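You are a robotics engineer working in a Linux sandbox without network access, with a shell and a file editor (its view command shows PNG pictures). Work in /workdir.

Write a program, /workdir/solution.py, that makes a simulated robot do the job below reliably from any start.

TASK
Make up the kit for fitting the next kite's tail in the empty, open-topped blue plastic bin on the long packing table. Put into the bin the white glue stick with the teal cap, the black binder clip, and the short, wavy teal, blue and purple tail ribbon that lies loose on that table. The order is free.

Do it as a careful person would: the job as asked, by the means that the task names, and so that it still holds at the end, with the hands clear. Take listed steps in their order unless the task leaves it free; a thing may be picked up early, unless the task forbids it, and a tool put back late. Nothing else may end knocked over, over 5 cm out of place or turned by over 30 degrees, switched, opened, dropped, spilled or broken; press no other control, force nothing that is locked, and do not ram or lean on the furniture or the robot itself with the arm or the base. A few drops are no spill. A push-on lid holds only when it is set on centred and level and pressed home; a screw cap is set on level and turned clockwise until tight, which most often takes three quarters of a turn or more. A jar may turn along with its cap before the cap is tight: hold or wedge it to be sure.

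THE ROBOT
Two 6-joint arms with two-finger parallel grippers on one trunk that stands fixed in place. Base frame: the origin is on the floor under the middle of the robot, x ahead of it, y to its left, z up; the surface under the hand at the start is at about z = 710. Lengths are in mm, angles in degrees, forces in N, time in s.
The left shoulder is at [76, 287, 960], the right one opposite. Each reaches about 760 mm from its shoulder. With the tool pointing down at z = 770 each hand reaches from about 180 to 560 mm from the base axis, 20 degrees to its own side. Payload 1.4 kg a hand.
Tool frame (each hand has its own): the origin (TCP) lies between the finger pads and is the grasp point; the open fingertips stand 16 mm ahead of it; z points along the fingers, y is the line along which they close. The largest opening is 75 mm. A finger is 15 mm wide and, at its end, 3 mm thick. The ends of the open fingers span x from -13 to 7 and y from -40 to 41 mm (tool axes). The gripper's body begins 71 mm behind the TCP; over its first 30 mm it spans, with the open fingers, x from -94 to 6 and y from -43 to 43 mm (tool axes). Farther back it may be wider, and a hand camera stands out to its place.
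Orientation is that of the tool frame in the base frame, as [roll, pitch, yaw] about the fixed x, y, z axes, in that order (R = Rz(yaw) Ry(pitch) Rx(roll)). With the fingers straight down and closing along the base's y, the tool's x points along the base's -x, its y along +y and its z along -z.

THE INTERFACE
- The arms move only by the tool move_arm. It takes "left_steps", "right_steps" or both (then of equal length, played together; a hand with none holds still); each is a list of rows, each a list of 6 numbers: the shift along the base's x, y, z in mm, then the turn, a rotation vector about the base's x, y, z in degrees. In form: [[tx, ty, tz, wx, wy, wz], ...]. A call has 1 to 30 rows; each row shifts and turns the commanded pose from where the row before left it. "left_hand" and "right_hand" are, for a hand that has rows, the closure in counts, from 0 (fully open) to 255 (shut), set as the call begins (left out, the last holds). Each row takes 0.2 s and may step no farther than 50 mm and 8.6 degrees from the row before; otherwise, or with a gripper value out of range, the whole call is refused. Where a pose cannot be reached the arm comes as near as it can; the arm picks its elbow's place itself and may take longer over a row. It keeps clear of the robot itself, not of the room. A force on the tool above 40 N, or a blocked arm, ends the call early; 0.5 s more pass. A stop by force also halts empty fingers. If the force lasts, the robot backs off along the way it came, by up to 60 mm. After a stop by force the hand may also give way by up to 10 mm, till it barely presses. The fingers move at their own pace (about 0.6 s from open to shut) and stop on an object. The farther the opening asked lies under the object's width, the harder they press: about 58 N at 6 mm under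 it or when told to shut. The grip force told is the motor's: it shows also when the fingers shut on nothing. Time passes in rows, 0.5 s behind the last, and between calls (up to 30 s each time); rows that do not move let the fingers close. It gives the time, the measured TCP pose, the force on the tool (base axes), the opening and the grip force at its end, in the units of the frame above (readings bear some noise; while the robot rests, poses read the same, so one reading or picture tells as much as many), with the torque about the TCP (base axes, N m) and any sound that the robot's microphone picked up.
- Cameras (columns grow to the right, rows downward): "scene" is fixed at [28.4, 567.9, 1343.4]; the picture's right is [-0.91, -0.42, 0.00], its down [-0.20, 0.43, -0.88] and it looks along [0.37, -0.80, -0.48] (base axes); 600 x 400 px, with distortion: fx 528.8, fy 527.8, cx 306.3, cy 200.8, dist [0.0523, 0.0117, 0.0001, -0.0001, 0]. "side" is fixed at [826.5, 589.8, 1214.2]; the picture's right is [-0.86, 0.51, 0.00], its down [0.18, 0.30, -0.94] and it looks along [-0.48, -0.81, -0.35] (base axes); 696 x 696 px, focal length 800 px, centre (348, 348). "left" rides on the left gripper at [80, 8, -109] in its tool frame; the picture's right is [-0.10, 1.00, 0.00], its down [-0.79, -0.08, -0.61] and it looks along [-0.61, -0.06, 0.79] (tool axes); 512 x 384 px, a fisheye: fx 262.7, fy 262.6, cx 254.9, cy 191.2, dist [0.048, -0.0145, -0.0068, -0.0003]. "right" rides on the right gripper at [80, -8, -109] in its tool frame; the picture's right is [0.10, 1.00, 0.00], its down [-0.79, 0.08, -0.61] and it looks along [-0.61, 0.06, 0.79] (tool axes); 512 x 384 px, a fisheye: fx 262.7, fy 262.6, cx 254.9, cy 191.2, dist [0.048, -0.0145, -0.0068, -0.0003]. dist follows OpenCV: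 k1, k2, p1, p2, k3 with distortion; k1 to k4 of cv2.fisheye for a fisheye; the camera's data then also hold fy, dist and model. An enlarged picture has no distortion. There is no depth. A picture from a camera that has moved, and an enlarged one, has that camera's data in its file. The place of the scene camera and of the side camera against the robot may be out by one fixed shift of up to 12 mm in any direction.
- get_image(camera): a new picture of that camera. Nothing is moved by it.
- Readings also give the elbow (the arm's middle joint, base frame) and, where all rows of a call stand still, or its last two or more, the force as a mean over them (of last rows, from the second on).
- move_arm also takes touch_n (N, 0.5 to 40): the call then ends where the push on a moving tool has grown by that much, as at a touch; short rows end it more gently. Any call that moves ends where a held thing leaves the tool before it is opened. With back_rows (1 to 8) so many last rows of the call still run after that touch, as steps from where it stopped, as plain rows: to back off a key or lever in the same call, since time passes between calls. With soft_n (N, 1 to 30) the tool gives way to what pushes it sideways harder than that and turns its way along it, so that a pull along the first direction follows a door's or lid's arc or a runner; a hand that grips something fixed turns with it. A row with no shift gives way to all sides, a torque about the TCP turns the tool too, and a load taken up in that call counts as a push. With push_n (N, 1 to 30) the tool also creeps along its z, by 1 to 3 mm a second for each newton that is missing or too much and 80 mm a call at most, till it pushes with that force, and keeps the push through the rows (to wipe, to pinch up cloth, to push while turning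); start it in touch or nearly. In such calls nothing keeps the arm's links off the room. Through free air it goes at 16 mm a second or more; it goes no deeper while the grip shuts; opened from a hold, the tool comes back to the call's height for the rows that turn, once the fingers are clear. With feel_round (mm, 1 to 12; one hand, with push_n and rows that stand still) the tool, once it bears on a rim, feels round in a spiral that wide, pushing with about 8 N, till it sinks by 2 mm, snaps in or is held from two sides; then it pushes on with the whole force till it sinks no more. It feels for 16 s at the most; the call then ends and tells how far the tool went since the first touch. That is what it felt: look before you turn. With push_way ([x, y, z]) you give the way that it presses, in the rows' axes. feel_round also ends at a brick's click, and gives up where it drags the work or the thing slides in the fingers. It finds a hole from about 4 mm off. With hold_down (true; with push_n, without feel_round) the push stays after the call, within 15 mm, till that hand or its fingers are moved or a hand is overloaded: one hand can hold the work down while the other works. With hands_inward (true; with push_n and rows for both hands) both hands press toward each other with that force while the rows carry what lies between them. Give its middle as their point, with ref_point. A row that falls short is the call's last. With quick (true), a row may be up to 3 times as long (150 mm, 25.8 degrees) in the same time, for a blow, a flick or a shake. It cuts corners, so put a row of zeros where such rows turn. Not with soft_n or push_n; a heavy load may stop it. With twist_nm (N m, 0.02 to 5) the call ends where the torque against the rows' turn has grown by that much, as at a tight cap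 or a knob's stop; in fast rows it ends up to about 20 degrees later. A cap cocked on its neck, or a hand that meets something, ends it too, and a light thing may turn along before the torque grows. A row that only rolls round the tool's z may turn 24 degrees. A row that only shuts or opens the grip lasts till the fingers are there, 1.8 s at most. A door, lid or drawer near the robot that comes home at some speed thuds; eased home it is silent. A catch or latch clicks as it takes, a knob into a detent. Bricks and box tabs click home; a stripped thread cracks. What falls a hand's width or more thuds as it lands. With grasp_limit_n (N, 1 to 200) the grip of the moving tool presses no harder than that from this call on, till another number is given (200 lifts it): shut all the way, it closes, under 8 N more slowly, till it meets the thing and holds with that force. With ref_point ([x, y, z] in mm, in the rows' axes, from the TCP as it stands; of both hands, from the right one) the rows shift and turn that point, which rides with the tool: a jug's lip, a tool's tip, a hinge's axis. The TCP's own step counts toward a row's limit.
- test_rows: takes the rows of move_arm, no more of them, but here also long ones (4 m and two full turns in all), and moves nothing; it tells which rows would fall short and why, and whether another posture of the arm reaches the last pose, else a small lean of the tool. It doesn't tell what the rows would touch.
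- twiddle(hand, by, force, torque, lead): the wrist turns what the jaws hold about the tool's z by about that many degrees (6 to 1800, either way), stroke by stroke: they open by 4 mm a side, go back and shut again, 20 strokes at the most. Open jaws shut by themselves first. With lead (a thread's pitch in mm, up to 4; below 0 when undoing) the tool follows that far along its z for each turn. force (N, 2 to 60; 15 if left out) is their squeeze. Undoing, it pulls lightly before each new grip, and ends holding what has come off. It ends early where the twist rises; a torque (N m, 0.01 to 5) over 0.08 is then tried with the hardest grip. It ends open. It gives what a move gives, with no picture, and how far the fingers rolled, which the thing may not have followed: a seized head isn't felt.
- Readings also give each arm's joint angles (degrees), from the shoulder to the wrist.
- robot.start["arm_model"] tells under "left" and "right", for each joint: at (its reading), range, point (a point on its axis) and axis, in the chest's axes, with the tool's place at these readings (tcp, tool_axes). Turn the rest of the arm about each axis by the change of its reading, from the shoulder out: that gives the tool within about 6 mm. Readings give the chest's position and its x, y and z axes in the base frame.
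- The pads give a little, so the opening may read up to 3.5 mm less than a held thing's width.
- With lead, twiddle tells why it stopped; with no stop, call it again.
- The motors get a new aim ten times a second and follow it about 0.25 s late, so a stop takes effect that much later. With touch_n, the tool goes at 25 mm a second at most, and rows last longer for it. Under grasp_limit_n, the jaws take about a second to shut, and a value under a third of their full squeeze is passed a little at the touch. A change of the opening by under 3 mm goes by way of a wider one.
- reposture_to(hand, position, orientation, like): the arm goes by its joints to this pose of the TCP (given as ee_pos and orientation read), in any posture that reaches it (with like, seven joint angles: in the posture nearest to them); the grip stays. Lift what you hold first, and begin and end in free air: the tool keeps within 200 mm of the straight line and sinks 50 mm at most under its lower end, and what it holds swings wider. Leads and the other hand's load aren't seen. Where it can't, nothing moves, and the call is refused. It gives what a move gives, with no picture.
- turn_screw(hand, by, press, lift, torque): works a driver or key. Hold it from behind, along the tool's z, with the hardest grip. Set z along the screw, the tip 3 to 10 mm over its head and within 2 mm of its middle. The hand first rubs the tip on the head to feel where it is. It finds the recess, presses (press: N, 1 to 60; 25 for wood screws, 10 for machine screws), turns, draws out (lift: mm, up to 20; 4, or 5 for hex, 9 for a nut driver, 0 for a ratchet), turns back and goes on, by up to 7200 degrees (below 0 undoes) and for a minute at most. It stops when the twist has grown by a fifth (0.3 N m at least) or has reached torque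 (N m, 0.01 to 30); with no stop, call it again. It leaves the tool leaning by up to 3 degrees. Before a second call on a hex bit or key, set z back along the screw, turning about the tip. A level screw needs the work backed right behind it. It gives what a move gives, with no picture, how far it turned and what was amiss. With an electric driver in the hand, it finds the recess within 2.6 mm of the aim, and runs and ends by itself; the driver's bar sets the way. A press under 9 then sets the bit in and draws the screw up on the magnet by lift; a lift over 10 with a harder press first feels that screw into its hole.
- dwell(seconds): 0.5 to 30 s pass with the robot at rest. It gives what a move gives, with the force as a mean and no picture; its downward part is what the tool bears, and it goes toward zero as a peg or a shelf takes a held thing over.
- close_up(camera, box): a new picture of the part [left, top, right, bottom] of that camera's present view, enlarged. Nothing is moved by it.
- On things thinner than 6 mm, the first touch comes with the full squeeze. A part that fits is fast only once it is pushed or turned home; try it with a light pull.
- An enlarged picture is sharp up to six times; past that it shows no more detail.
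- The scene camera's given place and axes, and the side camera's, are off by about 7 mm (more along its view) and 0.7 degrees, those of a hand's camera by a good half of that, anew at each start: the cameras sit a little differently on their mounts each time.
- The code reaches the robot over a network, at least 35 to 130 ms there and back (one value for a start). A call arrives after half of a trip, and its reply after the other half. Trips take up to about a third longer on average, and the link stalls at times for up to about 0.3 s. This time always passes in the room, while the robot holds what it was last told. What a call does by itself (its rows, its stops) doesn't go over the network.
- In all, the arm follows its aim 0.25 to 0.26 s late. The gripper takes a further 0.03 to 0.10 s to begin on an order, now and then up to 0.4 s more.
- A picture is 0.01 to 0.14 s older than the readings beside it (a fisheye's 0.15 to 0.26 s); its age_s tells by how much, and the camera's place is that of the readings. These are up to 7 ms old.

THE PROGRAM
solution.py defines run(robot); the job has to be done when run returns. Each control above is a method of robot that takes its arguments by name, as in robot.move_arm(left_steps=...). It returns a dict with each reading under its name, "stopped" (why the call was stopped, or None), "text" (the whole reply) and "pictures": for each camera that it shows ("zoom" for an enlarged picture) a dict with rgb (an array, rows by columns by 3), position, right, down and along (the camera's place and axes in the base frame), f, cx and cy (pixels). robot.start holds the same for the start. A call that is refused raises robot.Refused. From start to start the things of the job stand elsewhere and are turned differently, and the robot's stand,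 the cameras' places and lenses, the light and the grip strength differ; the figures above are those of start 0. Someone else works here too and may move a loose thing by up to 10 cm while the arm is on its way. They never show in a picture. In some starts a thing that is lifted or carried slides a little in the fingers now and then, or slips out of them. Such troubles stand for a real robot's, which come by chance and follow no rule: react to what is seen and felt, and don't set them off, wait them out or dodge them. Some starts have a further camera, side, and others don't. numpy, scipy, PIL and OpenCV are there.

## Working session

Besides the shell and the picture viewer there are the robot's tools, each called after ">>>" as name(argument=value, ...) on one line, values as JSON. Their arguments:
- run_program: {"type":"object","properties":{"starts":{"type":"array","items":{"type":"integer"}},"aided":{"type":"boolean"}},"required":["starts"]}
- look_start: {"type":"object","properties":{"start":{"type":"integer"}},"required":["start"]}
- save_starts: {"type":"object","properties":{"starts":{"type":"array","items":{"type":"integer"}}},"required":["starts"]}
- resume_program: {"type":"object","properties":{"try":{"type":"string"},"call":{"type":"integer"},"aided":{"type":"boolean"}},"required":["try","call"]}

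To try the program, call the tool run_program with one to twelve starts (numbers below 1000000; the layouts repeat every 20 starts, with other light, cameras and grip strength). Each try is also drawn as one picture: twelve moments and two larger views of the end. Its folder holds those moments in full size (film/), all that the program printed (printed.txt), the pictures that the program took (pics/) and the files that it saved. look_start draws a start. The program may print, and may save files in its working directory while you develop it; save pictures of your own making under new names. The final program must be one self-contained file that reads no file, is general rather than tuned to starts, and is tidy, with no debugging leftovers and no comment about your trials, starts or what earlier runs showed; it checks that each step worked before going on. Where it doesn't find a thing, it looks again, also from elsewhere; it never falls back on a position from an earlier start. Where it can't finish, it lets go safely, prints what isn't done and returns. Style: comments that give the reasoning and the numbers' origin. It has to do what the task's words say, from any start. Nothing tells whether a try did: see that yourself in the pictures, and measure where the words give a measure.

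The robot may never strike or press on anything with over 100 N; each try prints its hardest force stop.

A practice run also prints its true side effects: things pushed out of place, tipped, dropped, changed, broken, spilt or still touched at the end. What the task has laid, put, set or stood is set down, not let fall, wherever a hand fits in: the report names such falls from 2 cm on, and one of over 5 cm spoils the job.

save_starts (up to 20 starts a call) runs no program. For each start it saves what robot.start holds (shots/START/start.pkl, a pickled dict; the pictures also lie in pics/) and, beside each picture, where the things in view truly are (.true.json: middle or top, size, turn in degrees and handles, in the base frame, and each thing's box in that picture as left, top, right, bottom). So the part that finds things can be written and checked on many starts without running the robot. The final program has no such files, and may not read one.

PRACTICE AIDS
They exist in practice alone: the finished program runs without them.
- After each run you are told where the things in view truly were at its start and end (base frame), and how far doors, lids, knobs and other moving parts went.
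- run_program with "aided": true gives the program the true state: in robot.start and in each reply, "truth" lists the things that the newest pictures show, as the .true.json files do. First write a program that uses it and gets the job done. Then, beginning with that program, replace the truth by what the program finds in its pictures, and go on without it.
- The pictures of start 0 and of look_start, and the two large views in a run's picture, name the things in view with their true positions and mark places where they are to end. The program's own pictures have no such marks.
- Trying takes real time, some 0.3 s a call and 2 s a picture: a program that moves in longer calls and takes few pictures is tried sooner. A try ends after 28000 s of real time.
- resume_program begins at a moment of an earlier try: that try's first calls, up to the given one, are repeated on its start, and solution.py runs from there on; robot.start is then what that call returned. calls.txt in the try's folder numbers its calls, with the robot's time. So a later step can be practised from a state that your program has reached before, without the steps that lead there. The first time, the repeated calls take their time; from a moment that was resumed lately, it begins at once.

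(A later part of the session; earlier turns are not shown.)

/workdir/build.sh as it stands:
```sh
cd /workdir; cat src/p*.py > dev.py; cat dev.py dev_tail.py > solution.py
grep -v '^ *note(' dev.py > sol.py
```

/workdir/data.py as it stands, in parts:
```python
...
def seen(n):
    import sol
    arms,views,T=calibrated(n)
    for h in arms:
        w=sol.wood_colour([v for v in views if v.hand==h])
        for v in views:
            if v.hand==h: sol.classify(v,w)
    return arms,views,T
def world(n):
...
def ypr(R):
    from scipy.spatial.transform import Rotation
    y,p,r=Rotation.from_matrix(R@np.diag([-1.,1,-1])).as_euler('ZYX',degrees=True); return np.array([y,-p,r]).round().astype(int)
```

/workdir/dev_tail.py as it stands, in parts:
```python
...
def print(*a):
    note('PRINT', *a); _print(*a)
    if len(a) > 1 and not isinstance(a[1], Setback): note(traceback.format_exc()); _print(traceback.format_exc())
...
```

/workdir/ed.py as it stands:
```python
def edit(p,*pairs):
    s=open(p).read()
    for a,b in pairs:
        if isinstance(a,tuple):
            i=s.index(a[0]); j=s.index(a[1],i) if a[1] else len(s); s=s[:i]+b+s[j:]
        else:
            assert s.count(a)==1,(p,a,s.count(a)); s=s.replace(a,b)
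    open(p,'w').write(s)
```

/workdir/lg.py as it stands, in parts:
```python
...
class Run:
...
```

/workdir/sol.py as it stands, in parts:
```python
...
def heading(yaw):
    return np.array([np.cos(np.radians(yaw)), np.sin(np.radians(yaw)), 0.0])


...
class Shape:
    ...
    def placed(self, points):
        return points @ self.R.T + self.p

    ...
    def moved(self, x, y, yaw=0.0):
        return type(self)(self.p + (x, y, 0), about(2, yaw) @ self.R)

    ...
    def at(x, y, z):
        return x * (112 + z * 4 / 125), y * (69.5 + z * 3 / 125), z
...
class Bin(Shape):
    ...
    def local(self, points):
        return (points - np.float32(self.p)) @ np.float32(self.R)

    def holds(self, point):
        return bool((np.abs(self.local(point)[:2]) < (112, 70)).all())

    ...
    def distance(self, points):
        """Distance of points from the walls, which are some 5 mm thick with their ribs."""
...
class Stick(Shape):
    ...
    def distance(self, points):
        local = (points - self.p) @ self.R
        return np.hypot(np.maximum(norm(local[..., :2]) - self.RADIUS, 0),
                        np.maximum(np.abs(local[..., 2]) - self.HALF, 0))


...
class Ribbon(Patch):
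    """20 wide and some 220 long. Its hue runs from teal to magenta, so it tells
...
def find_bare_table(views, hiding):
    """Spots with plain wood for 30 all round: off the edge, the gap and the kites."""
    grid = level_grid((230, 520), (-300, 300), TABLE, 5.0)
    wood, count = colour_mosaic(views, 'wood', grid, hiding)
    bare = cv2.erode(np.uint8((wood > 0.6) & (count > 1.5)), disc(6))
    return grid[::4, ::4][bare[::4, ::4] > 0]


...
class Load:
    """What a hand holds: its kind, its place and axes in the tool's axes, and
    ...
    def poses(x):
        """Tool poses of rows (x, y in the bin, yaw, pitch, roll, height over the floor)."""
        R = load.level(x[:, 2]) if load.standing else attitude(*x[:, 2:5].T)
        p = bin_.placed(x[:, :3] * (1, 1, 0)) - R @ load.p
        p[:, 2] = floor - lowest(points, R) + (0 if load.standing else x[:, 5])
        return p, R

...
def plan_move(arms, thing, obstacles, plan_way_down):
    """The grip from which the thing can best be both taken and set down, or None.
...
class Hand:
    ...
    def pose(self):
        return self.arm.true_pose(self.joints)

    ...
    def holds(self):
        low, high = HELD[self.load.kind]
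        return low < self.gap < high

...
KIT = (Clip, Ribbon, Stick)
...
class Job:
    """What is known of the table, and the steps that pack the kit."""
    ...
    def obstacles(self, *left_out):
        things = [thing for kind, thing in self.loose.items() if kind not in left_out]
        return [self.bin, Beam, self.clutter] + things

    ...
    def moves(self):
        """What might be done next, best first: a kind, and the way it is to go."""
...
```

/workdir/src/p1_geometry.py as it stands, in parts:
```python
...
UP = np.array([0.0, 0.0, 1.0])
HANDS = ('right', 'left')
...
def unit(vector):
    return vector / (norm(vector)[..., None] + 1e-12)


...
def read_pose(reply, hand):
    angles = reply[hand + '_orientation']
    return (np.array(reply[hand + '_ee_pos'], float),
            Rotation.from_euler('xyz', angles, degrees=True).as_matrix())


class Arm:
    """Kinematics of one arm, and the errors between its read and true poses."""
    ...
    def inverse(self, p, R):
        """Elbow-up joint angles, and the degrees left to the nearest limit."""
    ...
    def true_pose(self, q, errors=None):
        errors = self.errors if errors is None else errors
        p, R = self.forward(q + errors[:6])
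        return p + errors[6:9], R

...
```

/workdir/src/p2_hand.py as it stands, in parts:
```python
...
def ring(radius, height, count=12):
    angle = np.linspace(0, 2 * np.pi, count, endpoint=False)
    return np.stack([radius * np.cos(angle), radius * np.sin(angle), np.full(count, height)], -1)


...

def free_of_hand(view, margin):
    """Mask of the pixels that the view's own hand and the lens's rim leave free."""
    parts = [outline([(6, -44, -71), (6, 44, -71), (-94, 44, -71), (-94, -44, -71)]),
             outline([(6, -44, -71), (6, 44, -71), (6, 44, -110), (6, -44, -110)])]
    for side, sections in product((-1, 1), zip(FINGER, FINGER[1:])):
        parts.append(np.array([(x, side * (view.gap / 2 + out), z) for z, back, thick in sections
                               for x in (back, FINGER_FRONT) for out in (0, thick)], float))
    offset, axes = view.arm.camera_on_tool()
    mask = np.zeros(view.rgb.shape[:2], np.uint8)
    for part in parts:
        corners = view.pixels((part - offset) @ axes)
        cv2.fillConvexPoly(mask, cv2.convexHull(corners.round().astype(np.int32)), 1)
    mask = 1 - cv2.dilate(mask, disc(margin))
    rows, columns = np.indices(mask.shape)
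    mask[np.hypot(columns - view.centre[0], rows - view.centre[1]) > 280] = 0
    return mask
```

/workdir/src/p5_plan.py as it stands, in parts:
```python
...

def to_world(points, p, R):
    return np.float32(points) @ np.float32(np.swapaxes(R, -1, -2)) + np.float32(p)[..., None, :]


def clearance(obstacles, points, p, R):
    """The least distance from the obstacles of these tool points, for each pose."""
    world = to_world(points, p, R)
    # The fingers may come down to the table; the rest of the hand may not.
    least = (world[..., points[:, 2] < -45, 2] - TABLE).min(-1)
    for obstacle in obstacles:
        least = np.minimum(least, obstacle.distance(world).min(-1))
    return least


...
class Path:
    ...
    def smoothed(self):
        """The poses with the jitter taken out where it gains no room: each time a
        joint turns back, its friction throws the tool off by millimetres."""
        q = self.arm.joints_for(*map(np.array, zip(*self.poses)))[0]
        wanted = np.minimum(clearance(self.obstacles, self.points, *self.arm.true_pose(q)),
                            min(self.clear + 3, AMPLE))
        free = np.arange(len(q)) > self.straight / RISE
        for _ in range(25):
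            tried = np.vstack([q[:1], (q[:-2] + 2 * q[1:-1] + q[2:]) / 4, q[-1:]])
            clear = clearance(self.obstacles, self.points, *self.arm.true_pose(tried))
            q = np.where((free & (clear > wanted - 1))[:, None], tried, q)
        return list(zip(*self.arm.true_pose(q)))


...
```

View /workdir/runs/013_start42/film/09_406s.png

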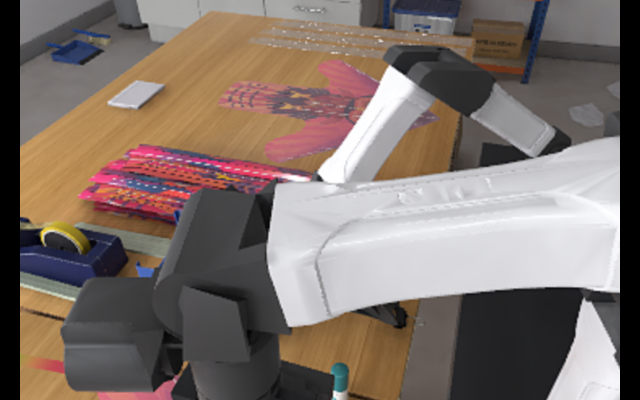

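```bash
cd /workdir; cat > t32.py <<'E'
from lg import *
import pickle
def proj(pic,P):
    A=np.array([pic['right'],pic['down'],pic['along']]).T; l=(P-np.array(pic['position']))@A
    xy=l[...,:2]/l[...,2:]
    if 'dist' in pic and pic['dist'] is not None and len(pic['dist'])==5:
        k=pic['dist']; r2=(xy**2).sum(-1,keepdims=True); xy=xy*(1+k[0]*r2+k[1]*r2**2)
    return xy*pic['f']+[pic['cx'],pic['cy']]
out=[]
for n,cam in ((0,'side'),(0,'scene'),(100,'side'),(101,'side'),(102,'side'),(104,'side')):
    try: S=pickle.load(open(f'shots/{n}/start.pkl','rb'))
    except Exception as e: print(e); continue
    if cam not in S['pictures']: continue
    pic=S['pictures'][cam]; K=3
    im=cv2.resize(np.array(pic['rgb'],np.uint8)[...,::-1].copy(),None,fx=K,fy=K,interpolation=cv2.INTER_CUBIC)
    for h in HANDS:
        arm=Arm(S,h); p,R=read_pose(S,h); W=p-R@arm.wrist_to_tcp
        o=unit(np.append(W[:2]-arm.base,0)); nn=np.cross(UP,o); d=unit(np.cross(R[:,2],nn)); d*=np.sign(d@o); u=np.cross(d,nn)
        for t in (0,40,90):
            a=np.linspace(0,6.283,40); P=W+t*d+30*(np.cos(a)[:,None]*nn+np.sin(a)[:,None]*u)
            cv2.polylines(im,[((proj(pic,P)+.5)*K).astype(np.int32)],True,(0,255,255) if t else (0,0,255),1)
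        c=((proj(pic,W+40*d)+.5)*K).astype(int)
        pad=cv2.copyMakeBorder(im,600,600,600,600,0); crop=pad[max(c[1]+600-220,0):c[1]+600+220,max(c[0]+600-250,0):c[0]+600+250]
        if crop.shape[:2]==(440,500) and crop.mean()>20: out.append(np.uint8(255*(crop/255.)**0.6))
print(len(out)); out=out[:6]
while len(out)%3: out.append(0*out[0])
cv2.imwrite('view/s.png',np.vstack([np.hstack(out[i:i+3]) for i in range(0,len(out),3)]))
E
python3 t32.py; ls shots | tr '\n' ' '; grep -n "class Bin" -A60 src/p4*.py | head -90
```

```text
[Errno 2] No such file or directory: 'shots/100/start.pkl'
[Errno 2] No such file or directory: 'shots/104/start.pkl'
8
0 1 10 101 102 107 11 114 118 12 13 14 15 16 17 18 19 2 3 4 5 6 7 8 9 167:class Bin(Shape):
168-    PARTS = (bin_faces(),)
169-    HEIGHT, FLOOR = 125.0, 5.0
170-
171-    def evidence(self, view):
172-        # A wall seen edge-on mirrors the table and turns dark grey, and the label is white.
173-        maps = view.maps
174-        likeness = np.maximum(np.maximum(maps['blue'], 0.85 * maps['black']), 0.4 * maps['grey'])
175-        return [2 * likeness - 1]
176-
177-    def either_way(self, views):
178-        """The closest fit with the cut-down wall at whichever end the views favour."""
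179-        ends = [self.moved(0, 0, yaw).fitted(views, (20, 8, 4), precision=0.1) for yaw in (0, 180)]
180-        return max(ends, key=lambda end: end.support(views)).fitted(views, (3, 3, 1.5))
181-
182-    def local(self, points):
183-        return (points - np.float32(self.p)) @ np.float32(self.R)
184-
185-    def holds(self, point):
186-        return bool((np.abs(self.local(point)[:2]) < (112, 70)).all())
187-
188-    def open_to(self, camera, rays):
189-        """Which of these rays from a camera above pass in through the rim. A
190-        ledge narrows it at the back."""
191-        reach = (TABLE + self.HEIGHT - camera[..., 2]) / np.minimum(rays[..., 2], -1e-3)
192-        x, y, _ = np.moveaxis(self.local(camera + rays * reach[..., None]), -1, 0)
193-        return (x > -100) & (x < 110) & (np.abs(y) < 65)
194-
195-    def distance(self, points):
196-        """Distance of points from the walls, which are some 5 mm thick with their ribs."""
197-        x, y, z = np.moveaxis(self.local(points), -1, 0)
198-        y = np.abs(y)
199-        above, across = np.maximum(z - self.HEIGHT, 0) ** 2, np.maximum(y - 73, 0) ** 2
200-        sides = np.maximum(np.abs(x) - 117, 0) ** 2 + np.maximum(np.abs(y - 70.5) - 2.5, 0) ** 2
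201-        back = np.maximum(np.abs(x + 113) - 3, 0) ** 2 + across
202-        ledge = (np.maximum(np.abs(x + 110) - 6, 0) ** 2 + across
203-                 + np.maximum(np.abs(z - 109) - 9, 0) ** 2)
204-        front = np.maximum(np.abs(x - 113.5) - 3.5, 0) ** 2
205-        low = front + across + np.maximum(z - 70, 0) ** 2
206-        cheeks = front + np.maximum(np.abs(y - 67.5) - 5.5, 0) ** 2
207-        tall = np.minimum(np.minimum(sides, back), cheeks) + above
208-        return np.sqrt(np.minimum(np.minimum(tall, ledge), low))
209-
210-
211-class Stick(Shape):
212-    """25 across and 97 long about its middle, with the domed cap toward its +z."""
213-    NAME = 'glue stick'
214-    RADIUS, HALF = 12.3, 48.5
215-    PARTS = ([(np.vstack([ring(11.5, 11), ring(11.5, 43), ring(8, 47.5)]), True)],
216-             [(np.vstack([ring(10.5, -47.5), ring(11, 11)]), True)])
217-    POINTS = np.vstack([ring(12.3, z, 8) for z in np.linspace(-48.5, 47, 7)])
218-
219-    @property
220-    def upright(self):
221-        return self.R[2, 2] > 0.9
222-
223-    def evidence(self, view):
224-        # The body has teal print on it.
225-        maps = view.maps
226-        return [2 * maps['teal'] - 1, 2 * np.maximum(maps['white'], 0.5 * maps['teal']) - 1]
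227-
```

View /workdir/view/s.png

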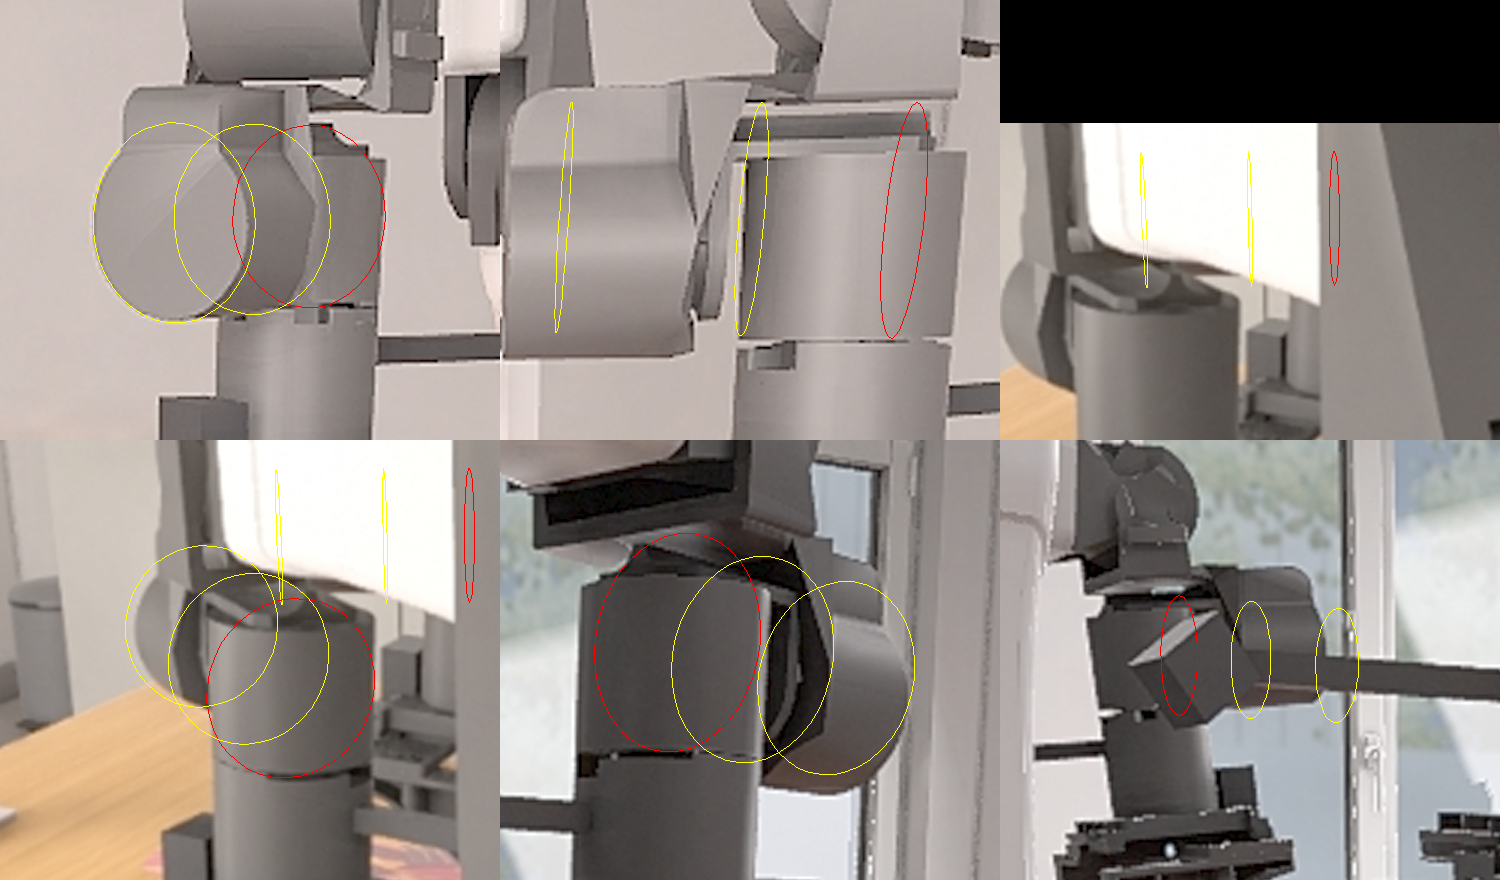

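```bash
cd /workdir; cp -r src src_bak2; cat > e1.py <<'E'
from ed import edit
import re
edit('src/p2_hand.py',
("""def free_of_hand(view, margin):""",
'''# The motor that tilts the hand sideways stands out from the wrist, away from
# the shoulder: 62 across and 92 long, as the fixed cameras show it.
MOTOR = np.vstack([ring(31, z) for z in (50, 64, 78, 92)] + [ring(15, 92, 5)])


def to_world(points, p, R):
    return np.float32(points) @ np.float32(np.swapaxes(R, -1, -2)) + np.float32(p)[..., None, :]


def motor_points(arm, p, R):
    """Where that motor is, for each pose of the tool."""
    wrist = p - R @ arm.wrist_to_tcp
    across = unit(np.cross(UP, wrist - (*arm.base, 0)))
    out = unit(np.cross(R[..., 2], across))
    return to_world(MOTOR, wrist, np.stack([across, np.cross(out, across), out], -1))


def free_of_hand(view, margin):'''))
edit('src/p5_plan.py',
('''def to_world(points, p, R):
    return np.float32(points) @ np.float32(np.swapaxes(R, -1, -2)) + np.float32(p)[..., None, :]


''',''),
('''def clearance(obstacles, points, p, R):
    """The least distance from the obstacles of these tool points, for each pose."""
''','''def clearance(arm, obstacles, points, p, R):
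    """The least distance from the obstacles of these tool points and of the arm's
    wrist, for each pose."""
'''),
('''    for obstacle in obstacles:
        least =''','''    world = np.concatenate([world, motor_points(arm, p, R)], -2)
    for obstacle in obstacles:
        least ='''))
s=open('src/p5_plan.py').read()
s=s.replace('clearance(obstacles,','clearance(arm, obstacles,').replace('clearance(self.obstacles,','clearance(self.arm, self.obstacles,')
open('src/p5_plan.py','w').write(s)
E
python3 e1.py; grep -n "to_world\|clearance(" src/*.py | cut -c1-170; sh build.sh; cat trk.py; cat t25.py
```

```text
src/p2_hand.py:59:def to_world(points, p, R):
src/p2_hand.py:68:    return to_world(MOTOR, wrist, np.stack([across, np.cross(out, across), out], -1))
src/p5_plan.py:21:def clearance(arm, obstacles, points, p, R):
src/p5_plan.py:24:    world = to_world(points, p, R)
src/p5_plan.py:56:        self.clear = float(clearance(arm, obstacles, points, p, R))
src/p5_plan.py:66:            clear = clearance(arm, obstacles, points, places, axes)
src/p5_plan.py:68:            ahead = clearance(arm, obstacles, points, places + RISE * UP, axes)
src/p5_plan.py:80:        wanted = np.minimum(clearance(self.arm, self.obstacles, self.points, *self.arm.true_pose(q)),
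src/p5_plan.py:85:            clear = clearance(self.arm, self.obstacles, self.points, *self.arm.true_pose(tried))
src/p5_plan.py:149:        clear = np.min([clearance(arm, obstacles, points, p + rise * UP, R) for rise in (0, 20, 40)], 0)
src/p5_plan.py:212:        return p, R, worth + room(clearance(arm, obstacles, points, p, R))
src/p5_plan.py:239:            worth += room(path.clear) - room(clearance(arm, obstacles, points, p, R))
src/p5_plan.py:254:                and clearance(arm, obstacles, points, p, axes) > 15):
from lg import *
for tag in sys.argv[1:]:
    r=Run(tag); S=r.D['steps']; E=np.array([np.r_[a[0]-t[0],norm(turn_between(a[1],t[1])),r.bin.holds(t[0])] for k,h,t,a,g in S])
    for inb in (0,1):
        e=E[E[:,4]==inb]; lat=norm(e[:,:2])
        print(tag,'bin' if inb else 'tab',len(e),'lat',np.percentile(lat,[50,90,100]),'z',np.percentile(e[:,2],[0,10,50,90,100]),'ang',np.percentile(e[:,3],[50,90,100]),end=' ')
    c=[(float(clearance([r.bin],hand_points(h,g),*a)),float(clearance([r.bin],hand_points(h,g),*t)),k) for k,h,t,a,g in S if r.bin.holds(t[0])]
    print('clear %.1f (planned %.1f) at %d'%min(c))
import sys,numpy as np,sol as S
from sol import *
from data import world,ypr
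np.set_printoptions(precision=1,suppress=True,linewidth=200)
one=Clip.POINTS.copy(); two=np.vstack([Clip.WEDGE,Clip.WEDGE*(-1,1,1),[(s*x,y,-3) for s in(-1,1) for x in (22,32,42) for y in (-7,7)]])
for n in map(int,sys.argv[1:]):
    arms,b,s,c,r,cl=world(n); out=[]
    for P in (one,two):
        Clip.POINTS=P; obs=[b,Beam,cl,s,r]
        g=plan_move(arms,c,obs,lambda grip,load: plan_release(arms[grip.hand],grip.hand,load,b,[b,Beam,s],[]))
        if g is None:
            obs=[b,Beam,cl]; g=plan_move(arms,c,obs,lambda grip,load: plan_release(arms[grip.hand],grip.hand,load,b,[b,Beam],[]))
        if g is None: out.append('NONE'); continue
        L=Load(c,g.p,g.R); p,R=g.way_down.poses[0]
        out.append(f"{g.hand[0]} {ypr(g.R)} up {g.way_up.clear:.0f} | {ypr(R)} down {g.way_down.clear:.0f} fall {(p+R@L.p)[2]-TABLE-5-7:.0f}")
    print(n,'   ||   '.join(out),flush=True)
```

```bash
cd /workdir; cat > t33.py <<'E'
from lg import *
import glob
for d in sorted(glob.glob('runs/01[23]_*')):
    r=Run(d[5:]); best=(1e9,)
    for k,e in enumerate(r.calls):
        if e[0]!='move_arm': continue
        h='left' if 'left_steps' in e[1] else 'right'; arm=r.arms[h]
        p,R=arm.true_pose(arm.inverse(*read_pose(e[2],h))[0])
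        c=float(r.bin.distance(motor_points(arm,p,R)).min())
        best=min(best,(c,k))
        if '42' in d and 205<k<213: print('   ',k,round(c,1))
    print(d,best)
E
python3 t33.py; cat data.py | head -40
```

```text
runs/012_start22 (7.412773132324219, 199)
runs/012_start24 (18.992734909057617, 115)
runs/012_start28 (49.106327056884766, 119)
runs/012_start32 (57.32459259033203, 130)
runs/012_start35 (57.56307601928711, 161)
runs/012_start38 (54.73514175415039, 231)
runs/013_start41 (58.204444885253906, 130)
    206 11.0
    207 4.7
    208 2.2
    209 2.0
    210 1.6
    211 0.0
    212 0.0
runs/013_start42 (0.0, 212)
runs/013_start43 (36.701847076416016, 131)
runs/013_start46 (72.14378356933594, 192)
runs/013_start47 (48.490692138671875, 128)
runs/013_start49 (58.859657287597656, 171)
import pickle,glob,numpy as np
def survey(n):
    d=glob.glob(f'/workdir/runs/00[67]_start{n}')[0]; L=pickle.load(open(d+'/log.pkl','rb')); st=L[0][1]
    V=[(h,st,st['pictures'][h]) for h in('left','right')]+[(e[1],e[2],e[3]['pictures'][e[1]]) for e in L if e[0]=='img' and e[1] in('left','right')]
    T={}
    for t in st.get('truth',[]): T[t['name']]=t
    for e in L:
        if e[0]=='img':
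            for t in e[3].get('truth',[]): T[t['name']]=t
    return st,V,T
_C={}
def calibrated(n):
    import sol
    if not _C:
        for f in glob.glob('/workdir/cal_1_*.pkl'): _C.update(pickle.load(open(f,'rb')))
    st,V,T=survey(n); arms={h:sol.Arm(st,h) for h in sol.HANDS}
    for h in arms: arms[h].errors=_C[n][0][h]
    return arms,[sol.View(arms[h],h,c,r) for h,r,c in V],T
def seen(n):
    import sol
    arms,views,T=calibrated(n)
    for h in arms:
        w=sol.wood_colour([v for v in views if v.hand==h])
        for v in views:
            if v.hand==h: sol.classify(v,w)
    return arms,views,T
def world(n):
    import sol
    D={}
    for f in glob.glob('/workdir/det_1*.pkl'): D.update(pickle.load(open(f,'rb')))
    d=D[n]; b,s,c=sol.Bin(*d[0]),sol.Stick(*d[1]),sol.Clip(*d[2]); m,g,h=d[3]; h[m]=d[5]
    if not _C:
        for f in glob.glob('/workdir/cal_1_*.pkl'): _C.update(pickle.load(open(f,'rb')))
    st,V,T=survey(n); arms={k:sol.Arm(st,k) for k in sol.HANDS}
    for k in arms: arms[k].errors=_C[n][0][k]
    return arms,b,s,c,sol.Ribbon(m,g,h),sol.Patch(*d[4])
def ypr(R):
    from scipy.spatial.transform import Rotation
    y,p,r=Rotation.from_matrix(R@np.diag([-1.,1,-1])).as_euler('ZYX',degrees=True); return np.array([y,-p,r]).round().astype(int)
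```

```bash
cd /workdir; cat src/p4*.py; nproc
```

```text
# ------------------------------------------------------------------- colours

WOOD = np.array([152.0, 110.0, 67.0])   # the table's colour in a balanced picture


def ramp(value, low, high):
    return np.clip((value - low) / (high - low), 0, 1)


def band(hue, low, high):
    return ramp(hue, low - 5, low + 5) * ramp(hue, high + 5, high - 5)


def hsv(rgb):
    return cv2.split(cv2.cvtColor(np.float32(rgb) / 255, cv2.COLOR_RGB2HSV))


def wood_colour(views):
    """The table's colour as this camera sees it, which tells its colour cast."""
    pixels = np.vstack([view.rgb[::3, ::3] for view in views])
    hue, saturation, value = hsv(pixels)
    return np.median(pixels[(hue > 20) & (hue < 50) & (saturation > 0.35) & (saturation < 0.8)
                            & (value > 0.2) & (value < 0.95)], axis=0)


def classify(view, wood):
    """Give the view a map, 0 to 1, of each colour that matters. Hue and
    saturation hold in sun and shade alike. In balanced pictures they measure:
    wood 30 and 0.55, bin 218 to 250 and over 0.25, cap 165 to 187 and 0.3 to 0.6,
    ribbon 170 to 335 and over 0.55, clip and stick's body under 0.3."""
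    view.balanced = np.float32(view.rgb * (WOOD / wood))
    hue, saturation, value = hsv(view.balanced + 2)
    view.free = np.float32(free_of_hand(view, 3))
    wooden = band(hue, 21, 42) * ramp(saturation, 0.28, 0.42)
    lit = np.median(value[wooden > 0.5]) if wooden.sum() > 3000 else WOOD[0] / 255
    warm = np.maximum(band(hue, 5, 60), ramp(saturation, 0.3, 0.18))
    grey = warm * ramp(saturation, 0.44, 0.3)
    # Blur tints the rim of a dark thing with the wood round it.
    dull = warm * ramp(saturation, 0.5, 0.36)
    view.maps = {
        'wood': wooden,
        'grey': grey,
        'black': dull * ramp(value / lit, 0.85, 0.6),
        'white': grey * ramp(value / lit, 0.3, 0.5),
        'teal': band(hue, 145, 196) * ramp(saturation, 0.14, 0.26) * ramp(saturation, 0.78, 0.66),
        'blue': band(hue, 214, 265) * ramp(saturation, 0.12, 0.24),
        'ribbon': band(hue, 158, 342) * ramp(saturation, 0.3, 0.45),
        'colour': (1 - band(hue, 18, 50)) * ramp(saturation, 0.25, 0.4)}


def mosaic(views, images, grid, hiding=()):
    """The views' images averaged at the grid's points, and how many views see
    each point. What the things in hiding cover is left out."""
    total = count = 0
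    for view, image in zip(views, images):
        free = view.free.copy()
        for thing in hiding:
            box, masks = draw(view, thing.parts())
            free[box] *= cv2.dilate(np.max(masks, axis=0), disc(3)) == 0
        seen = view.sample(np.dstack([np.atleast_3d(image) * free[..., None], free]), grid)
        total, count = total + seen[..., :-1], count + seen[..., -1]
    return np.squeeze(total / np.maximum(count, 0.3)[..., None]), count


def colour_mosaic(views, name, grid, hiding=()):
    return mosaic(views, [view.maps[name] for view in views], grid, hiding)


def peaks(score, grid, count, apart):
    """The grid's points with the highest scores, each well apart from the others."""
    score = score.copy()
    for _ in range(count):
        best = np.unravel_index(score.argmax(), score.shape)
        if score[best] <= 0:
            return
        yield grid[best]
        score[norm(grid - grid[best]) < apart] = 0


# -------------------------------------------------------------------- shapes

def draw(view, parts):
    """The window of the picture that the parts fall in, and each part's mask in
    it. A part is a list of solids, given as points, and of flat faces."""
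    outlines = [[(view.project(points), solid) for points, solid in part] for part in parts]
    every = np.vstack([pixels for part in outlines for pixels, _ in part])
    size = view.rgb.shape[1::-1]
    low = np.clip(every.min(0) - 6, 0, np.subtract(size, 2)).astype(int)
    high = np.clip(every.max(0) + 7, low + 2, size).astype(int)
    masks = []
    for part in outlines:
        mask = np.zeros((high - low)[::-1], np.uint8)
        for pixels, solid in part:
            corners = ((pixels - low) * 16).astype(np.int32)
            cv2.fillPoly(mask, [cv2.convexHull(corners) if solid else corners], 255,
                         cv2.LINE_AA, shift=4)
        masks.append(mask.astype(np.float32) / 255)
    return (slice(low[1], high[1]), slice(low[0], high[0])), masks


class Shape:
    """A rigid thing at a place p with axes R, that can be laid over pictures."""

    PARTS = ()   # in its own axes, each part hiding those after it

    def __init__(self, p, R):
        self.p, self.R = np.array(p, float), R

    def placed(self, points):
        return points @ self.R.T + self.p

    def parts(self):
        return [[(self.placed(points), solid) for points, solid in part] for part in self.PARTS]

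    def moved(self, x, y, yaw=0.0):
        return type(self)(self.p + (x, y, 0), about(2, yaw) @ self.R)

    def evidence(self, view):
        """For each part a map from -1 (not its colour) to 1 (its colour)."""
        raise NotImplementedError

    def overlay(self, view):
        """For each part: the evidence under it, and how many of its pixels are in sight."""
        if type(self) not in view.evidence:
            view.evidence[type(self)] = [image * view.free for image in self.evidence(view)]
        box, masks = draw(view, self.parts())
        sums, open_to_sight = [], 1
        for mask, image in zip(masks, view.evidence[type(self)]):
            mask, open_to_sight = mask * open_to_sight, open_to_sight * (1 - mask)
            sums.append(((mask * image[box]).sum(), (mask * view.free[box]).sum()))
        return np.array(sums, float)

    def support(self, views):
        return sum(self.overlay(view)[:, 0].sum() for view in views)

    def match(self, views):
        """For each part, from -1 to 1, how well the views bear it out; 0 if unseen."""
        sums = sum(self.overlay(view) for view in views)
        return sums[:, 0] / (sums[:, 1] + 30)

    def fitted(self, views, strides, move=None, precision=0.04):
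        """The shape shifted to where the views support it best, by four strides
        at most in each argument of move, so that it can't slide off to a look-alike."""
        move, strides = move or self.moved, np.array(strides, float)
        start = np.vstack([np.zeros(len(strides)), np.eye(len(strides))]) - 0.2
        best = minimize(lambda x: -move(*x * strides).support(views), start[0],
                        method='Nelder-Mead', bounds=[(-4, 4)] * len(strides),
                        options={'initial_simplex': start, 'xatol': precision, 'fatol': np.inf})
        return move(*best.x * strides)


def bin_faces():
    """The bin's floor and walls: 232 by 145 at the rim, a little less at the
    foot, 125 high, and cut down to 69 between two cheeks at its +x end."""
    def at(x, y, z):
        return x * (112 + z * 4 / 125), y * (69.5 + z * 3 / 125), z
    faces = [[at(-1, -1, 0), at(1, -1, 0), at(1, 1, 0), at(-1, 1, 0)],
             [at(-1, -1, 0), at(-1, 1, 0), at(-1, 1, 125), at(-1, -1, 125)],
             [at(1, -1, 0), at(1, 1, 0), at(1, 1, 125), at(1, 0.87, 125), at(1, 0.87, 69),
              at(1, -0.87, 69), at(1, -0.87, 125), at(1, -1, 125)]]
    faces += [[at(-1, y, 0), at(1, y, 0), at(1, y, 125), at(-1, y, 125)] for y in (-1, 1)]
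    # The fisheye bends long edges, so they are drawn in pieces.
    return [(outline(face, 40), False) for face in faces]


class Bin(Shape):
    PARTS = (bin_faces(),)
    HEIGHT, FLOOR = 125.0, 5.0

    def evidence(self, view):
        # A wall seen edge-on mirrors the table and turns dark grey, and the label is white.
        maps = view.maps
        likeness = np.maximum(np.maximum(maps['blue'], 0.85 * maps['black']), 0.4 * maps['grey'])
        return [2 * likeness - 1]

    def either_way(self, views):
        """The closest fit with the cut-down wall at whichever end the views favour."""
        ends = [self.moved(0, 0, yaw).fitted(views, (20, 8, 4), precision=0.1) for yaw in (0, 180)]
        return max(ends, key=lambda end: end.support(views)).fitted(views, (3, 3, 1.5))

    def local(self, points):
        return (points - np.float32(self.p)) @ np.float32(self.R)

    def holds(self, point):
        return bool((np.abs(self.local(point)[:2]) < (112, 70)).all())

    def open_to(self, camera, rays):
        """Which of these rays from a camera above pass in through the rim. A
        ledge narrows it at the back."""
        reach = (TABLE + self.HEIGHT - camera[..., 2]) / np.minimum(rays[..., 2], -1e-3)
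        x, y, _ = np.moveaxis(self.local(camera + rays * reach[..., None]), -1, 0)
        return (x > -100) & (x < 110) & (np.abs(y) < 65)

    def distance(self, points):
        """Distance of points from the walls, which are some 5 mm thick with their ribs."""
        x, y, z = np.moveaxis(self.local(points), -1, 0)
        y = np.abs(y)
        above, across = np.maximum(z - self.HEIGHT, 0) ** 2, np.maximum(y - 73, 0) ** 2
        sides = np.maximum(np.abs(x) - 117, 0) ** 2 + np.maximum(np.abs(y - 70.5) - 2.5, 0) ** 2
        back = np.maximum(np.abs(x + 113) - 3, 0) ** 2 + across
        ledge = (np.maximum(np.abs(x + 110) - 6, 0) ** 2 + across
                 + np.maximum(np.abs(z - 109) - 9, 0) ** 2)
        front = np.maximum(np.abs(x - 113.5) - 3.5, 0) ** 2
        low = front + across + np.maximum(z - 70, 0) ** 2
        cheeks = front + np.maximum(np.abs(y - 67.5) - 5.5, 0) ** 2
        tall = np.minimum(np.minimum(sides, back), cheeks) + above
        return np.sqrt(np.minimum(np.minimum(tall, ledge), low))


class Stick(Shape):
    """25 across and 97 long about its middle, with the domed cap toward its +z."""
    NAME = 'glue stick'
    RADIUS, HALF = 12.3, 48.5
    PARTS = ([(np.vstack([ring(11.5, 11), ring(11.5, 43), ring(8, 47.5)]), True)],
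             [(np.vstack([ring(10.5, -47.5), ring(11, 11)]), True)])
    POINTS = np.vstack([ring(12.3, z, 8) for z in np.linspace(-48.5, 47, 7)])

    @property
    def upright(self):
        return self.R[2, 2] > 0.9

    def evidence(self, view):
        # The body has teal print on it.
        maps = view.maps
        return [2 * maps['teal'] - 1, 2 * np.maximum(maps['white'], 0.5 * maps['teal']) - 1]

    def distance(self, points):
        local = (points - self.p) @ self.R
        return np.hypot(np.maximum(norm(local[..., :2]) - self.RADIUS, 0),
                        np.maximum(np.abs(local[..., 2]) - self.HALF, 0))


class Clip(Shape):
    """A wedge 32 wide along its y, lying on one side, with wire handles that
    reach out along +x from its thin edge. Its place is the middle of the wedge."""
    NAME = 'binder clip'
    REST = 7.0
    WEDGE = np.array([(x, y, z) for x, z in ((-8, -7), (11, -7), (11, -3), (-4, 8))
                      for y in (-16, 16)], float)
    # Drawing adds a pixel all round, which matters on so small a thing.
    PARTS = ([(0.92 * WEDGE, True)],)
    POINTS = np.vstack([WEDGE, [(x, y, -3) for x in (22, 32, 42) for y in (-7, 7)]])

    def evidence(self, view):
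        # It is black, but glare can turn a face white.
        return [2 * np.maximum(view.maps['black'], 0.75 * view.maps['grey']) - 1]

    def wires(self, views, hiding):
        """How much more two thin lines show where the handles would be than beside them."""
        grid = self.placed(level_grid((16, 38), (-20, 20.1), -2, 1.0))
        greys = [np.log(view.balanced[..., :2].sum(-1) + 20) for view in views]
        lines = [np.abs(grey - cv2.medianBlur(grey, 5)) for grey in greys]
        across = np.median(mosaic(views, lines, grid, hiding)[0], axis=0)
        beside = np.median(np.append(across[:8], across[-8:]))
        return min(across[11:19].max(), across[22:30].max()) - beside

    def distance(self, points):
        local = np.abs((points - self.p) @ self.R - (17, 0, 1))
        return norm(np.maximum(local - (26, 16, 9), 0))


class Patch:
    """Something of no fixed shape: a mask on a level grid, and the height of its top."""

    def __init__(self, mask, grid, top):
        self.mask, self.grid, self.top = mask, grid, top
        self.step = grid[1, 0, 0] - grid[0, 0, 0]
        self.field = self.step * cv2.distanceTransform(np.uint8(~mask), cv2.DIST_L2, 5)

    def distance(self, points):
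        cells = np.rint((points[..., :2] - self.grid[0, 0, :2]) / self.step).astype(int)
        inside = np.clip(cells, 0, np.subtract(self.mask.shape, 1))
        aside = self.field[inside[..., 0], inside[..., 1]] + self.step * norm(cells - inside)
        return np.hypot(aside, np.maximum(points[..., 2] - self.top, 0))


class Ribbon(Patch):
    """20 wide and some 220 long. Its hue runs from teal to magenta, so it tells
    the place along it; the blue middle arches about 10 off the table."""
    NAME = 'ribbon'
    LEVEL, MIDDLE_HUE = 4.0, 220.0

    def __init__(self, mask, grid, hue):
        super().__init__(mask, grid, grid[0, 0, 2] + 8)
        self.hue, self.cells, self.hues = hue, grid[mask], hue[mask]
        self.p = self.cells.mean(0)

    def crossing(self, point):
        """The middle of the band next to this point, the band's direction there,
        and how plainly it runs that way (0 to 1)."""
        for _ in range(3):
            near = self.cells[norm(self.cells[:, :2] - point[:2]) < 22]
            if len(near) < 12:
                return point, 0.0, 0.0
            spreads, ways = np.linalg.eigh(np.cov(near[:, :2].T))
            across = np.append(ways[:, 0], 0)
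            point = point + across * ((near.mean(0) - point) @ across)
        return point, bearing(ways[:, 1]), 1 - spreads[0] / spreads[1]


# ------------------------------------------------------------ finding things

# The part of the table that either hand can reach.
SEARCH = (190, 800), (-380, 380)


def around(point, radius):
    return (point[0] - radius, point[0] + radius), (point[1] - radius, point[1] + radius)


def find_bin(views):
    grid = level_grid(*SEARCH, TABLE + 40, 5.0)
    blue, count = colour_mosaic(views, 'blue', grid)
    solid = np.float32((blue > 0.7) & (count > min(1.5, len(views) - 0.5)))
    for x, y, _ in peaks(cv2.GaussianBlur(solid, (0, 0), 10), grid, 1, 0):
        guesses = [Bin((x, y, TABLE), about(2, yaw)).fitted(views, (25, 25, 15), precision=0.2)
                   for yaw in range(0, 360, 45)]
        best = max(guesses, key=lambda guess: guess.support(views))
        if best.match(views)[0] > 0.65:
            return best
    return None


def find_stick(views):
    """The stick, standing or lying, from where its cap shows in all the views."""
    guesses = []
    for height in (85.0, Stick.RADIUS):
        grid = level_grid(*SEARCH, TABLE + height, 3.0)
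        teal, count = colour_mosaic(views, 'teal', grid)
        score = cv2.GaussianBlur(teal * np.minimum(count, 2.5), (0, 0), 2) - 0.4
        for x, y, _ in peaks(score, grid, 3, 25):
            if height > Stick.RADIUS:
                standing = Stick((x, y, TABLE + Stick.HALF), np.eye(3))
                guesses.append(standing.fitted(views, (4, 4)))
            else:
                # The middle of the cap is 29 from the middle of the stick.
                lying = [Stick((x, y, TABLE + height) - 29 * heading(yaw),
                               about(2, yaw) @ about(1, 90)) for yaw in range(0, 360, 15)]
                lying = max(lying, key=lambda guess: guess.support(views))
                guesses.append(lying.fitted(views, (4, 4, 6)))
    # Both the cap and the white body must be there: the ribbon's end is teal too.
    scores = [(guess.match(views) - (0.4, 0.55)).min() for guess in guesses]
    return guesses[int(np.argmax(scores))] if guesses and max(scores) > 0 else None


def find_clip(views, hiding):
    """The clip: a small black patch with colour round most of it, which the floor
    beyond the table's edge and the gap between the tables are not."""
    grid = level_grid(*SEARCH, TABLE + Clip.REST, 2.0)
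    images = [np.dstack([view.maps['black'], view.maps['wood'], view.maps['colour']])
              for view in views]
    colours, count = mosaic(views, images, grid, hiding)
    black, wood, colour = cv2.split(colours)
    seen = np.float32(count > 0.5)
    inner, outer = np.float32(disc(4)), np.float32(disc(16)) - np.pad(disc(12), 4)
    core = cv2.filter2D(black * np.minimum(count / min(2, len(views)), 1), -1, inner / inner.sum())
    # The kites' prints have dark patches too, so other colours count for little.
    ground = (cv2.filter2D((wood + 0.15 * colour) * seen, -1, outer)
              / np.maximum(cv2.filter2D(seen, -1, outer), outer.sum() / 2))
    # The clip scores over 0.7. Shadows may score over 0.5, but don't have its shape.
    for place in peaks(core * ground - 0.5, grid, 3, 40):
        guesses = [Clip(place, about(2, yaw)) for yaw in range(0, 180, 15)]
        best = max(guesses, key=lambda guess: guess.support(views))
        ends = [best.moved(0, 0, yaw).fitted(views, (2, 2, 10)) for yaw in (0, 180)]
        best = max(ends, key=lambda end: end.wires(views, hiding))
        if best.match(views)[0] > 0.2:
            return best
    return None


def ribbon_pieces(views, hiding, region):
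    """The patches that have the ribbon's colours in most views. Pieces that only
    a glint or a finger parts count as one."""
    grid = level_grid(*region, TABLE + Ribbon.LEVEL, 2.0)
    images = [np.dstack([view.balanced * view.maps['ribbon'][..., None], view.maps['ribbon']])
              for view in views]
    colours, count = mosaic(views, images, grid, hiding)
    mask = (colours[..., 3] > 0.5) & (count > 0.5)
    hue = hsv(colours[..., :3])[0]
    number, labels = cv2.connectedComponents(cv2.dilate(np.uint8(mask), disc(4)))
    pieces = [mask & (labels == label) for label in range(1, number)]
    return [Ribbon(piece, grid, hue) for piece in pieces if piece.sum() > 60]


def find_ribbon(views, hiding):
    """The short piece that has teal, blue and purple: the long tail and the kites
    have such colours too, but are far larger. Fallen on its edge, it shows only
    in parts, which are told from bits of the kites by the wood all round them."""
    pieces = [piece for piece in ribbon_pieces(views, hiding, SEARCH)
              if np.ptp(piece.cells, axis=0).max() < 260 and len(piece.cells) < 2000]
    if not pieces:
        return None
    wood, count = colour_mosaic(views, 'wood', pieces[0].grid, hiding)

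    def shares(piece):
        return np.histogram(piece.hues, (158, 203, 250, 290, 342))[0]

    def lies_alone(piece):
        border = (piece.field > 6) & (piece.field < 16) & (count > 0.5)
        return wood[border].sum() > 0.7 * border.sum()

    pieces = [piece for piece in pieces if shares(piece).min() > 10 or lies_alone(piece)]
    # Only its ends, teal and magenta, are unlike the dark blue tape dispenser.
    ends = [shares(piece)[[0, 3]].sum() for piece in pieces]
    if max(ends, default=0) < 25:
        return None
    main = pieces[int(np.argmax(ends))]
    near = [piece.mask for piece in pieces if main.distance(piece.cells).min() < 60]
    return Ribbon(np.any(near, axis=0), main.grid, main.hue)


def find_clutter(views, known, ribbon):
    """Whatever else has colour on the table, taken to be as tall as the rolled kites."""
    grid = level_grid(*SEARCH, TABLE + 10, 3.0)
    colour, count = colour_mosaic(views, 'colour', grid, known)
    mask = (colour > 0.6) & (count > 1.5)
    if ribbon:
        mask &= ribbon.distance(grid) > 12
    mask = cv2.morphologyEx(np.uint8(mask), cv2.MORPH_OPEN, disc(3))
    return Patch(mask > 0, grid, TABLE + 42)


def find_bare_table(views, hiding):
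    """Spots with plain wood for 30 all round: off the edge, the gap and the kites."""
    grid = level_grid((230, 520), (-300, 300), TABLE, 5.0)
    wood, count = colour_mosaic(views, 'wood', grid, hiding)
    bare = cv2.erode(np.uint8((wood > 0.6) & (count > 1.5)), disc(6))
    return grid[::4, ::4][bare[::4, ::4] > 0]


INSIDE = level_grid((-110, 110), (-70, 70), 10.0, 2.0)   # over the floor, in the bin's axes


def signs_in_bin(views, bin_):
    """For each kind, the cells of INSIDE in which a view from above shows its
    colour. The floor has a saturation of 0.6; the clip is grey and no brighter
    than the floor, the ribbon has its magenta end, and the cap is pale and bright."""
    signs = {kind: np.zeros(INSIDE.shape[:2], bool) for kind in (Clip, Ribbon, Stick)}
    # The cap of a standing stick is to be looked for higher up.
    for view, rise in product(views, (0, 85)):
        grid = bin_.placed(INSIDE + rise * UP)
        seen = bin_.open_to(view.position, grid - view.position)
        seen &= view.sample(view.free, grid) > 0.5
        if seen.any():
            hue, saturation, value = hsv(view.sample(view.balanced, grid) + 2)
            value /= np.median(value[seen])
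            signs[Stick] |= seen & (band(hue, 150, 192) > 0.5) & (saturation < 0.56) & (value > 1.15)
            if not rise:
                signs[Clip] |= seen & (saturation < 0.3) & (value < 1.3)
                signs[Ribbon] |= seen & (band(hue, 270, 345) > 0.5) & (saturation > 0.35)
    return {kind: cv2.morphologyEx(np.uint8(mask), cv2.MORPH_OPEN, np.ones((2, 2))) > 0
            for kind, mask in signs.items()}
2
```

```bash
cd /workdir; cat > mk_world.py <<'E'
import pickle,sys
from sol import *
from data import seen,world
out={}
for n in range(100,120):
    arms,views,T=seen(n); a,b,s,c,r,cl=world(n)
    bare=find_bare_table(views,[b,s]); out[n]=bare; print(n,len(bare),flush=True)
pickle.dump(out,open('bare.pkl','wb'))
E
cat > mc.py <<'E'
import pickle,sys,time,importlib
M=importlib.import_module(sys.argv[1]); globals().update({k:v for k,v in vars(M).items() if not k.startswith('__')})
sys.modules['sol']=M
from data import world,ypr
np.set_printoptions(precision=0,suppress=True,linewidth=200)
BARE=pickle.load(open('bare.pkl','rb'))
def pts(t): return t.cells[::5] if isinstance(t,Ribbon) else t.placed(t.POINTS)
def displaced(t,d,yaw):
    if not isinstance(t,Ribbon): return t.moved(*d,yaw)
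    c=(t.p[:2]-t.grid[0,0,:2])/t.step; A=cv2.getRotationMatrix2D((float(c[1]),float(c[0])),yaw,1); A[:,2]+=d[::-1]/t.step
    sz=t.mask.shape[::-1]
    return Ribbon(cv2.warpAffine(np.uint8(t.mask),A,sz,flags=0)>0,t.grid,cv2.warpAffine(t.hue,A,sz,flags=0))
def case(seed):
    rng=np.random.default_rng(seed); n=100+seed%20
    arms,b,s,c,r,cl=world(n); things={Clip:c,Ribbon:r,Stick:s}; kind=KIT[rng.integers(3)]
    for _ in range(500):
        d=heading(rng.uniform(0,360))[:2]*rng.uniform(30,100); t=displaced(things[kind],d,rng.uniform(-30,30)); P=pts(t)
        if len(P)<5 or P[:,0].min()<222 or b.holds(t.p): continue
        if min(o.distance(P).min() for o in [b,cl]+[x for k,x in things.items() if k is not kind])>10: break
    things[kind]=t
    job=Job.__new__(Job); job.arms=arms; job.bin=b; job.clutter=cl; job.bare=BARE[n]; job.loose=things; job.packed={}; job.in_sight={}; job.stick_moved=False; job.fruitless=0
    return n,kind,job
def play(job):
    log=[]
    while len(job.packed)<3:
        for kind,way in job.moves():
            thing=job.loose[kind]; g=plan_move(job.arms,thing,job.obstacles(kind),way)
            if g: break
        else:
            return False,log+[f'STUCK {[k.NAME for k in job.loose]}']
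        L=Load(thing,g.p,g.R); p,R=g.way_down.poses[0]; place=p+R@L.p
        log.append(f"{kind.NAME[:4]} {g.hand[0]} {ypr(g.R)} {g.way_up.clear:.0f}/{g.way_down.clear:.0f}"+('' if way==job.way_into_bin else ' aside'))
        if way==job.way_into_bin: del job.loose[kind]; job.packed[kind]=job.bin.local(place)
        else: job.stick_moved=True; job.loose[kind]=thing.moved(*(place-thing.p)[:2])
    return True,log
if __name__=='__main__':
    seeds=range(int(sys.argv[2]),int(sys.argv[3])) if len(sys.argv)==4 else map(int,sys.argv[3:])
    for seed in seeds:
        n,kind,job=case(seed); at=job.loose[kind].p; t0=time.time(); ok,log=play(job)
        print(seed,'OK ' if ok else 'BAD',kind.NAME[:4],at[:2],'bin',job.bin.p[:2],'|',' | '.join(log),'%.0fs'%(time.time()-t0),flush=True)
E
export OMP_NUM_THREADS=1 OPENBLAS_NUM_THREADS=1; python3 mk_world.py | tr '\n' ' '; cp sol.py sol_a.py; timeout 200 python3 mc.py sol_a 0 3; nohup python3 mc.py sol_a 3 160 > mc_a.txt 2>&1 &
```

```text
100 115 101 105 102 110 103 103 104 101 105 114 106 130 107 111 108 106 109 97 110 116 111 142 112 124 113 93 114 111 115 103 116 136 117 100 118 119 119 115 0 OK  glue [317.  56.] bin [602.  -3.] | bind r [-60  10   0] 30/17 | ribb l [67  0  0] 21/17 | glue r [50 28  0] 38/21 37s
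1 OK  ribb [412.  30.] bin [ 610. -103.] | bind r [56 30 -8] 19/16 | ribb r [67  0  0] 43/18 | glue r [-50  20   0] 35/22 39s
2 OK  glue [276.  88.] bin [540. -10.] | bind r [ 19 -20  -8] 20/17 | ribb l [-112    0    0] 20/17 | glue r [-50  10   0] 31/21 19s
```

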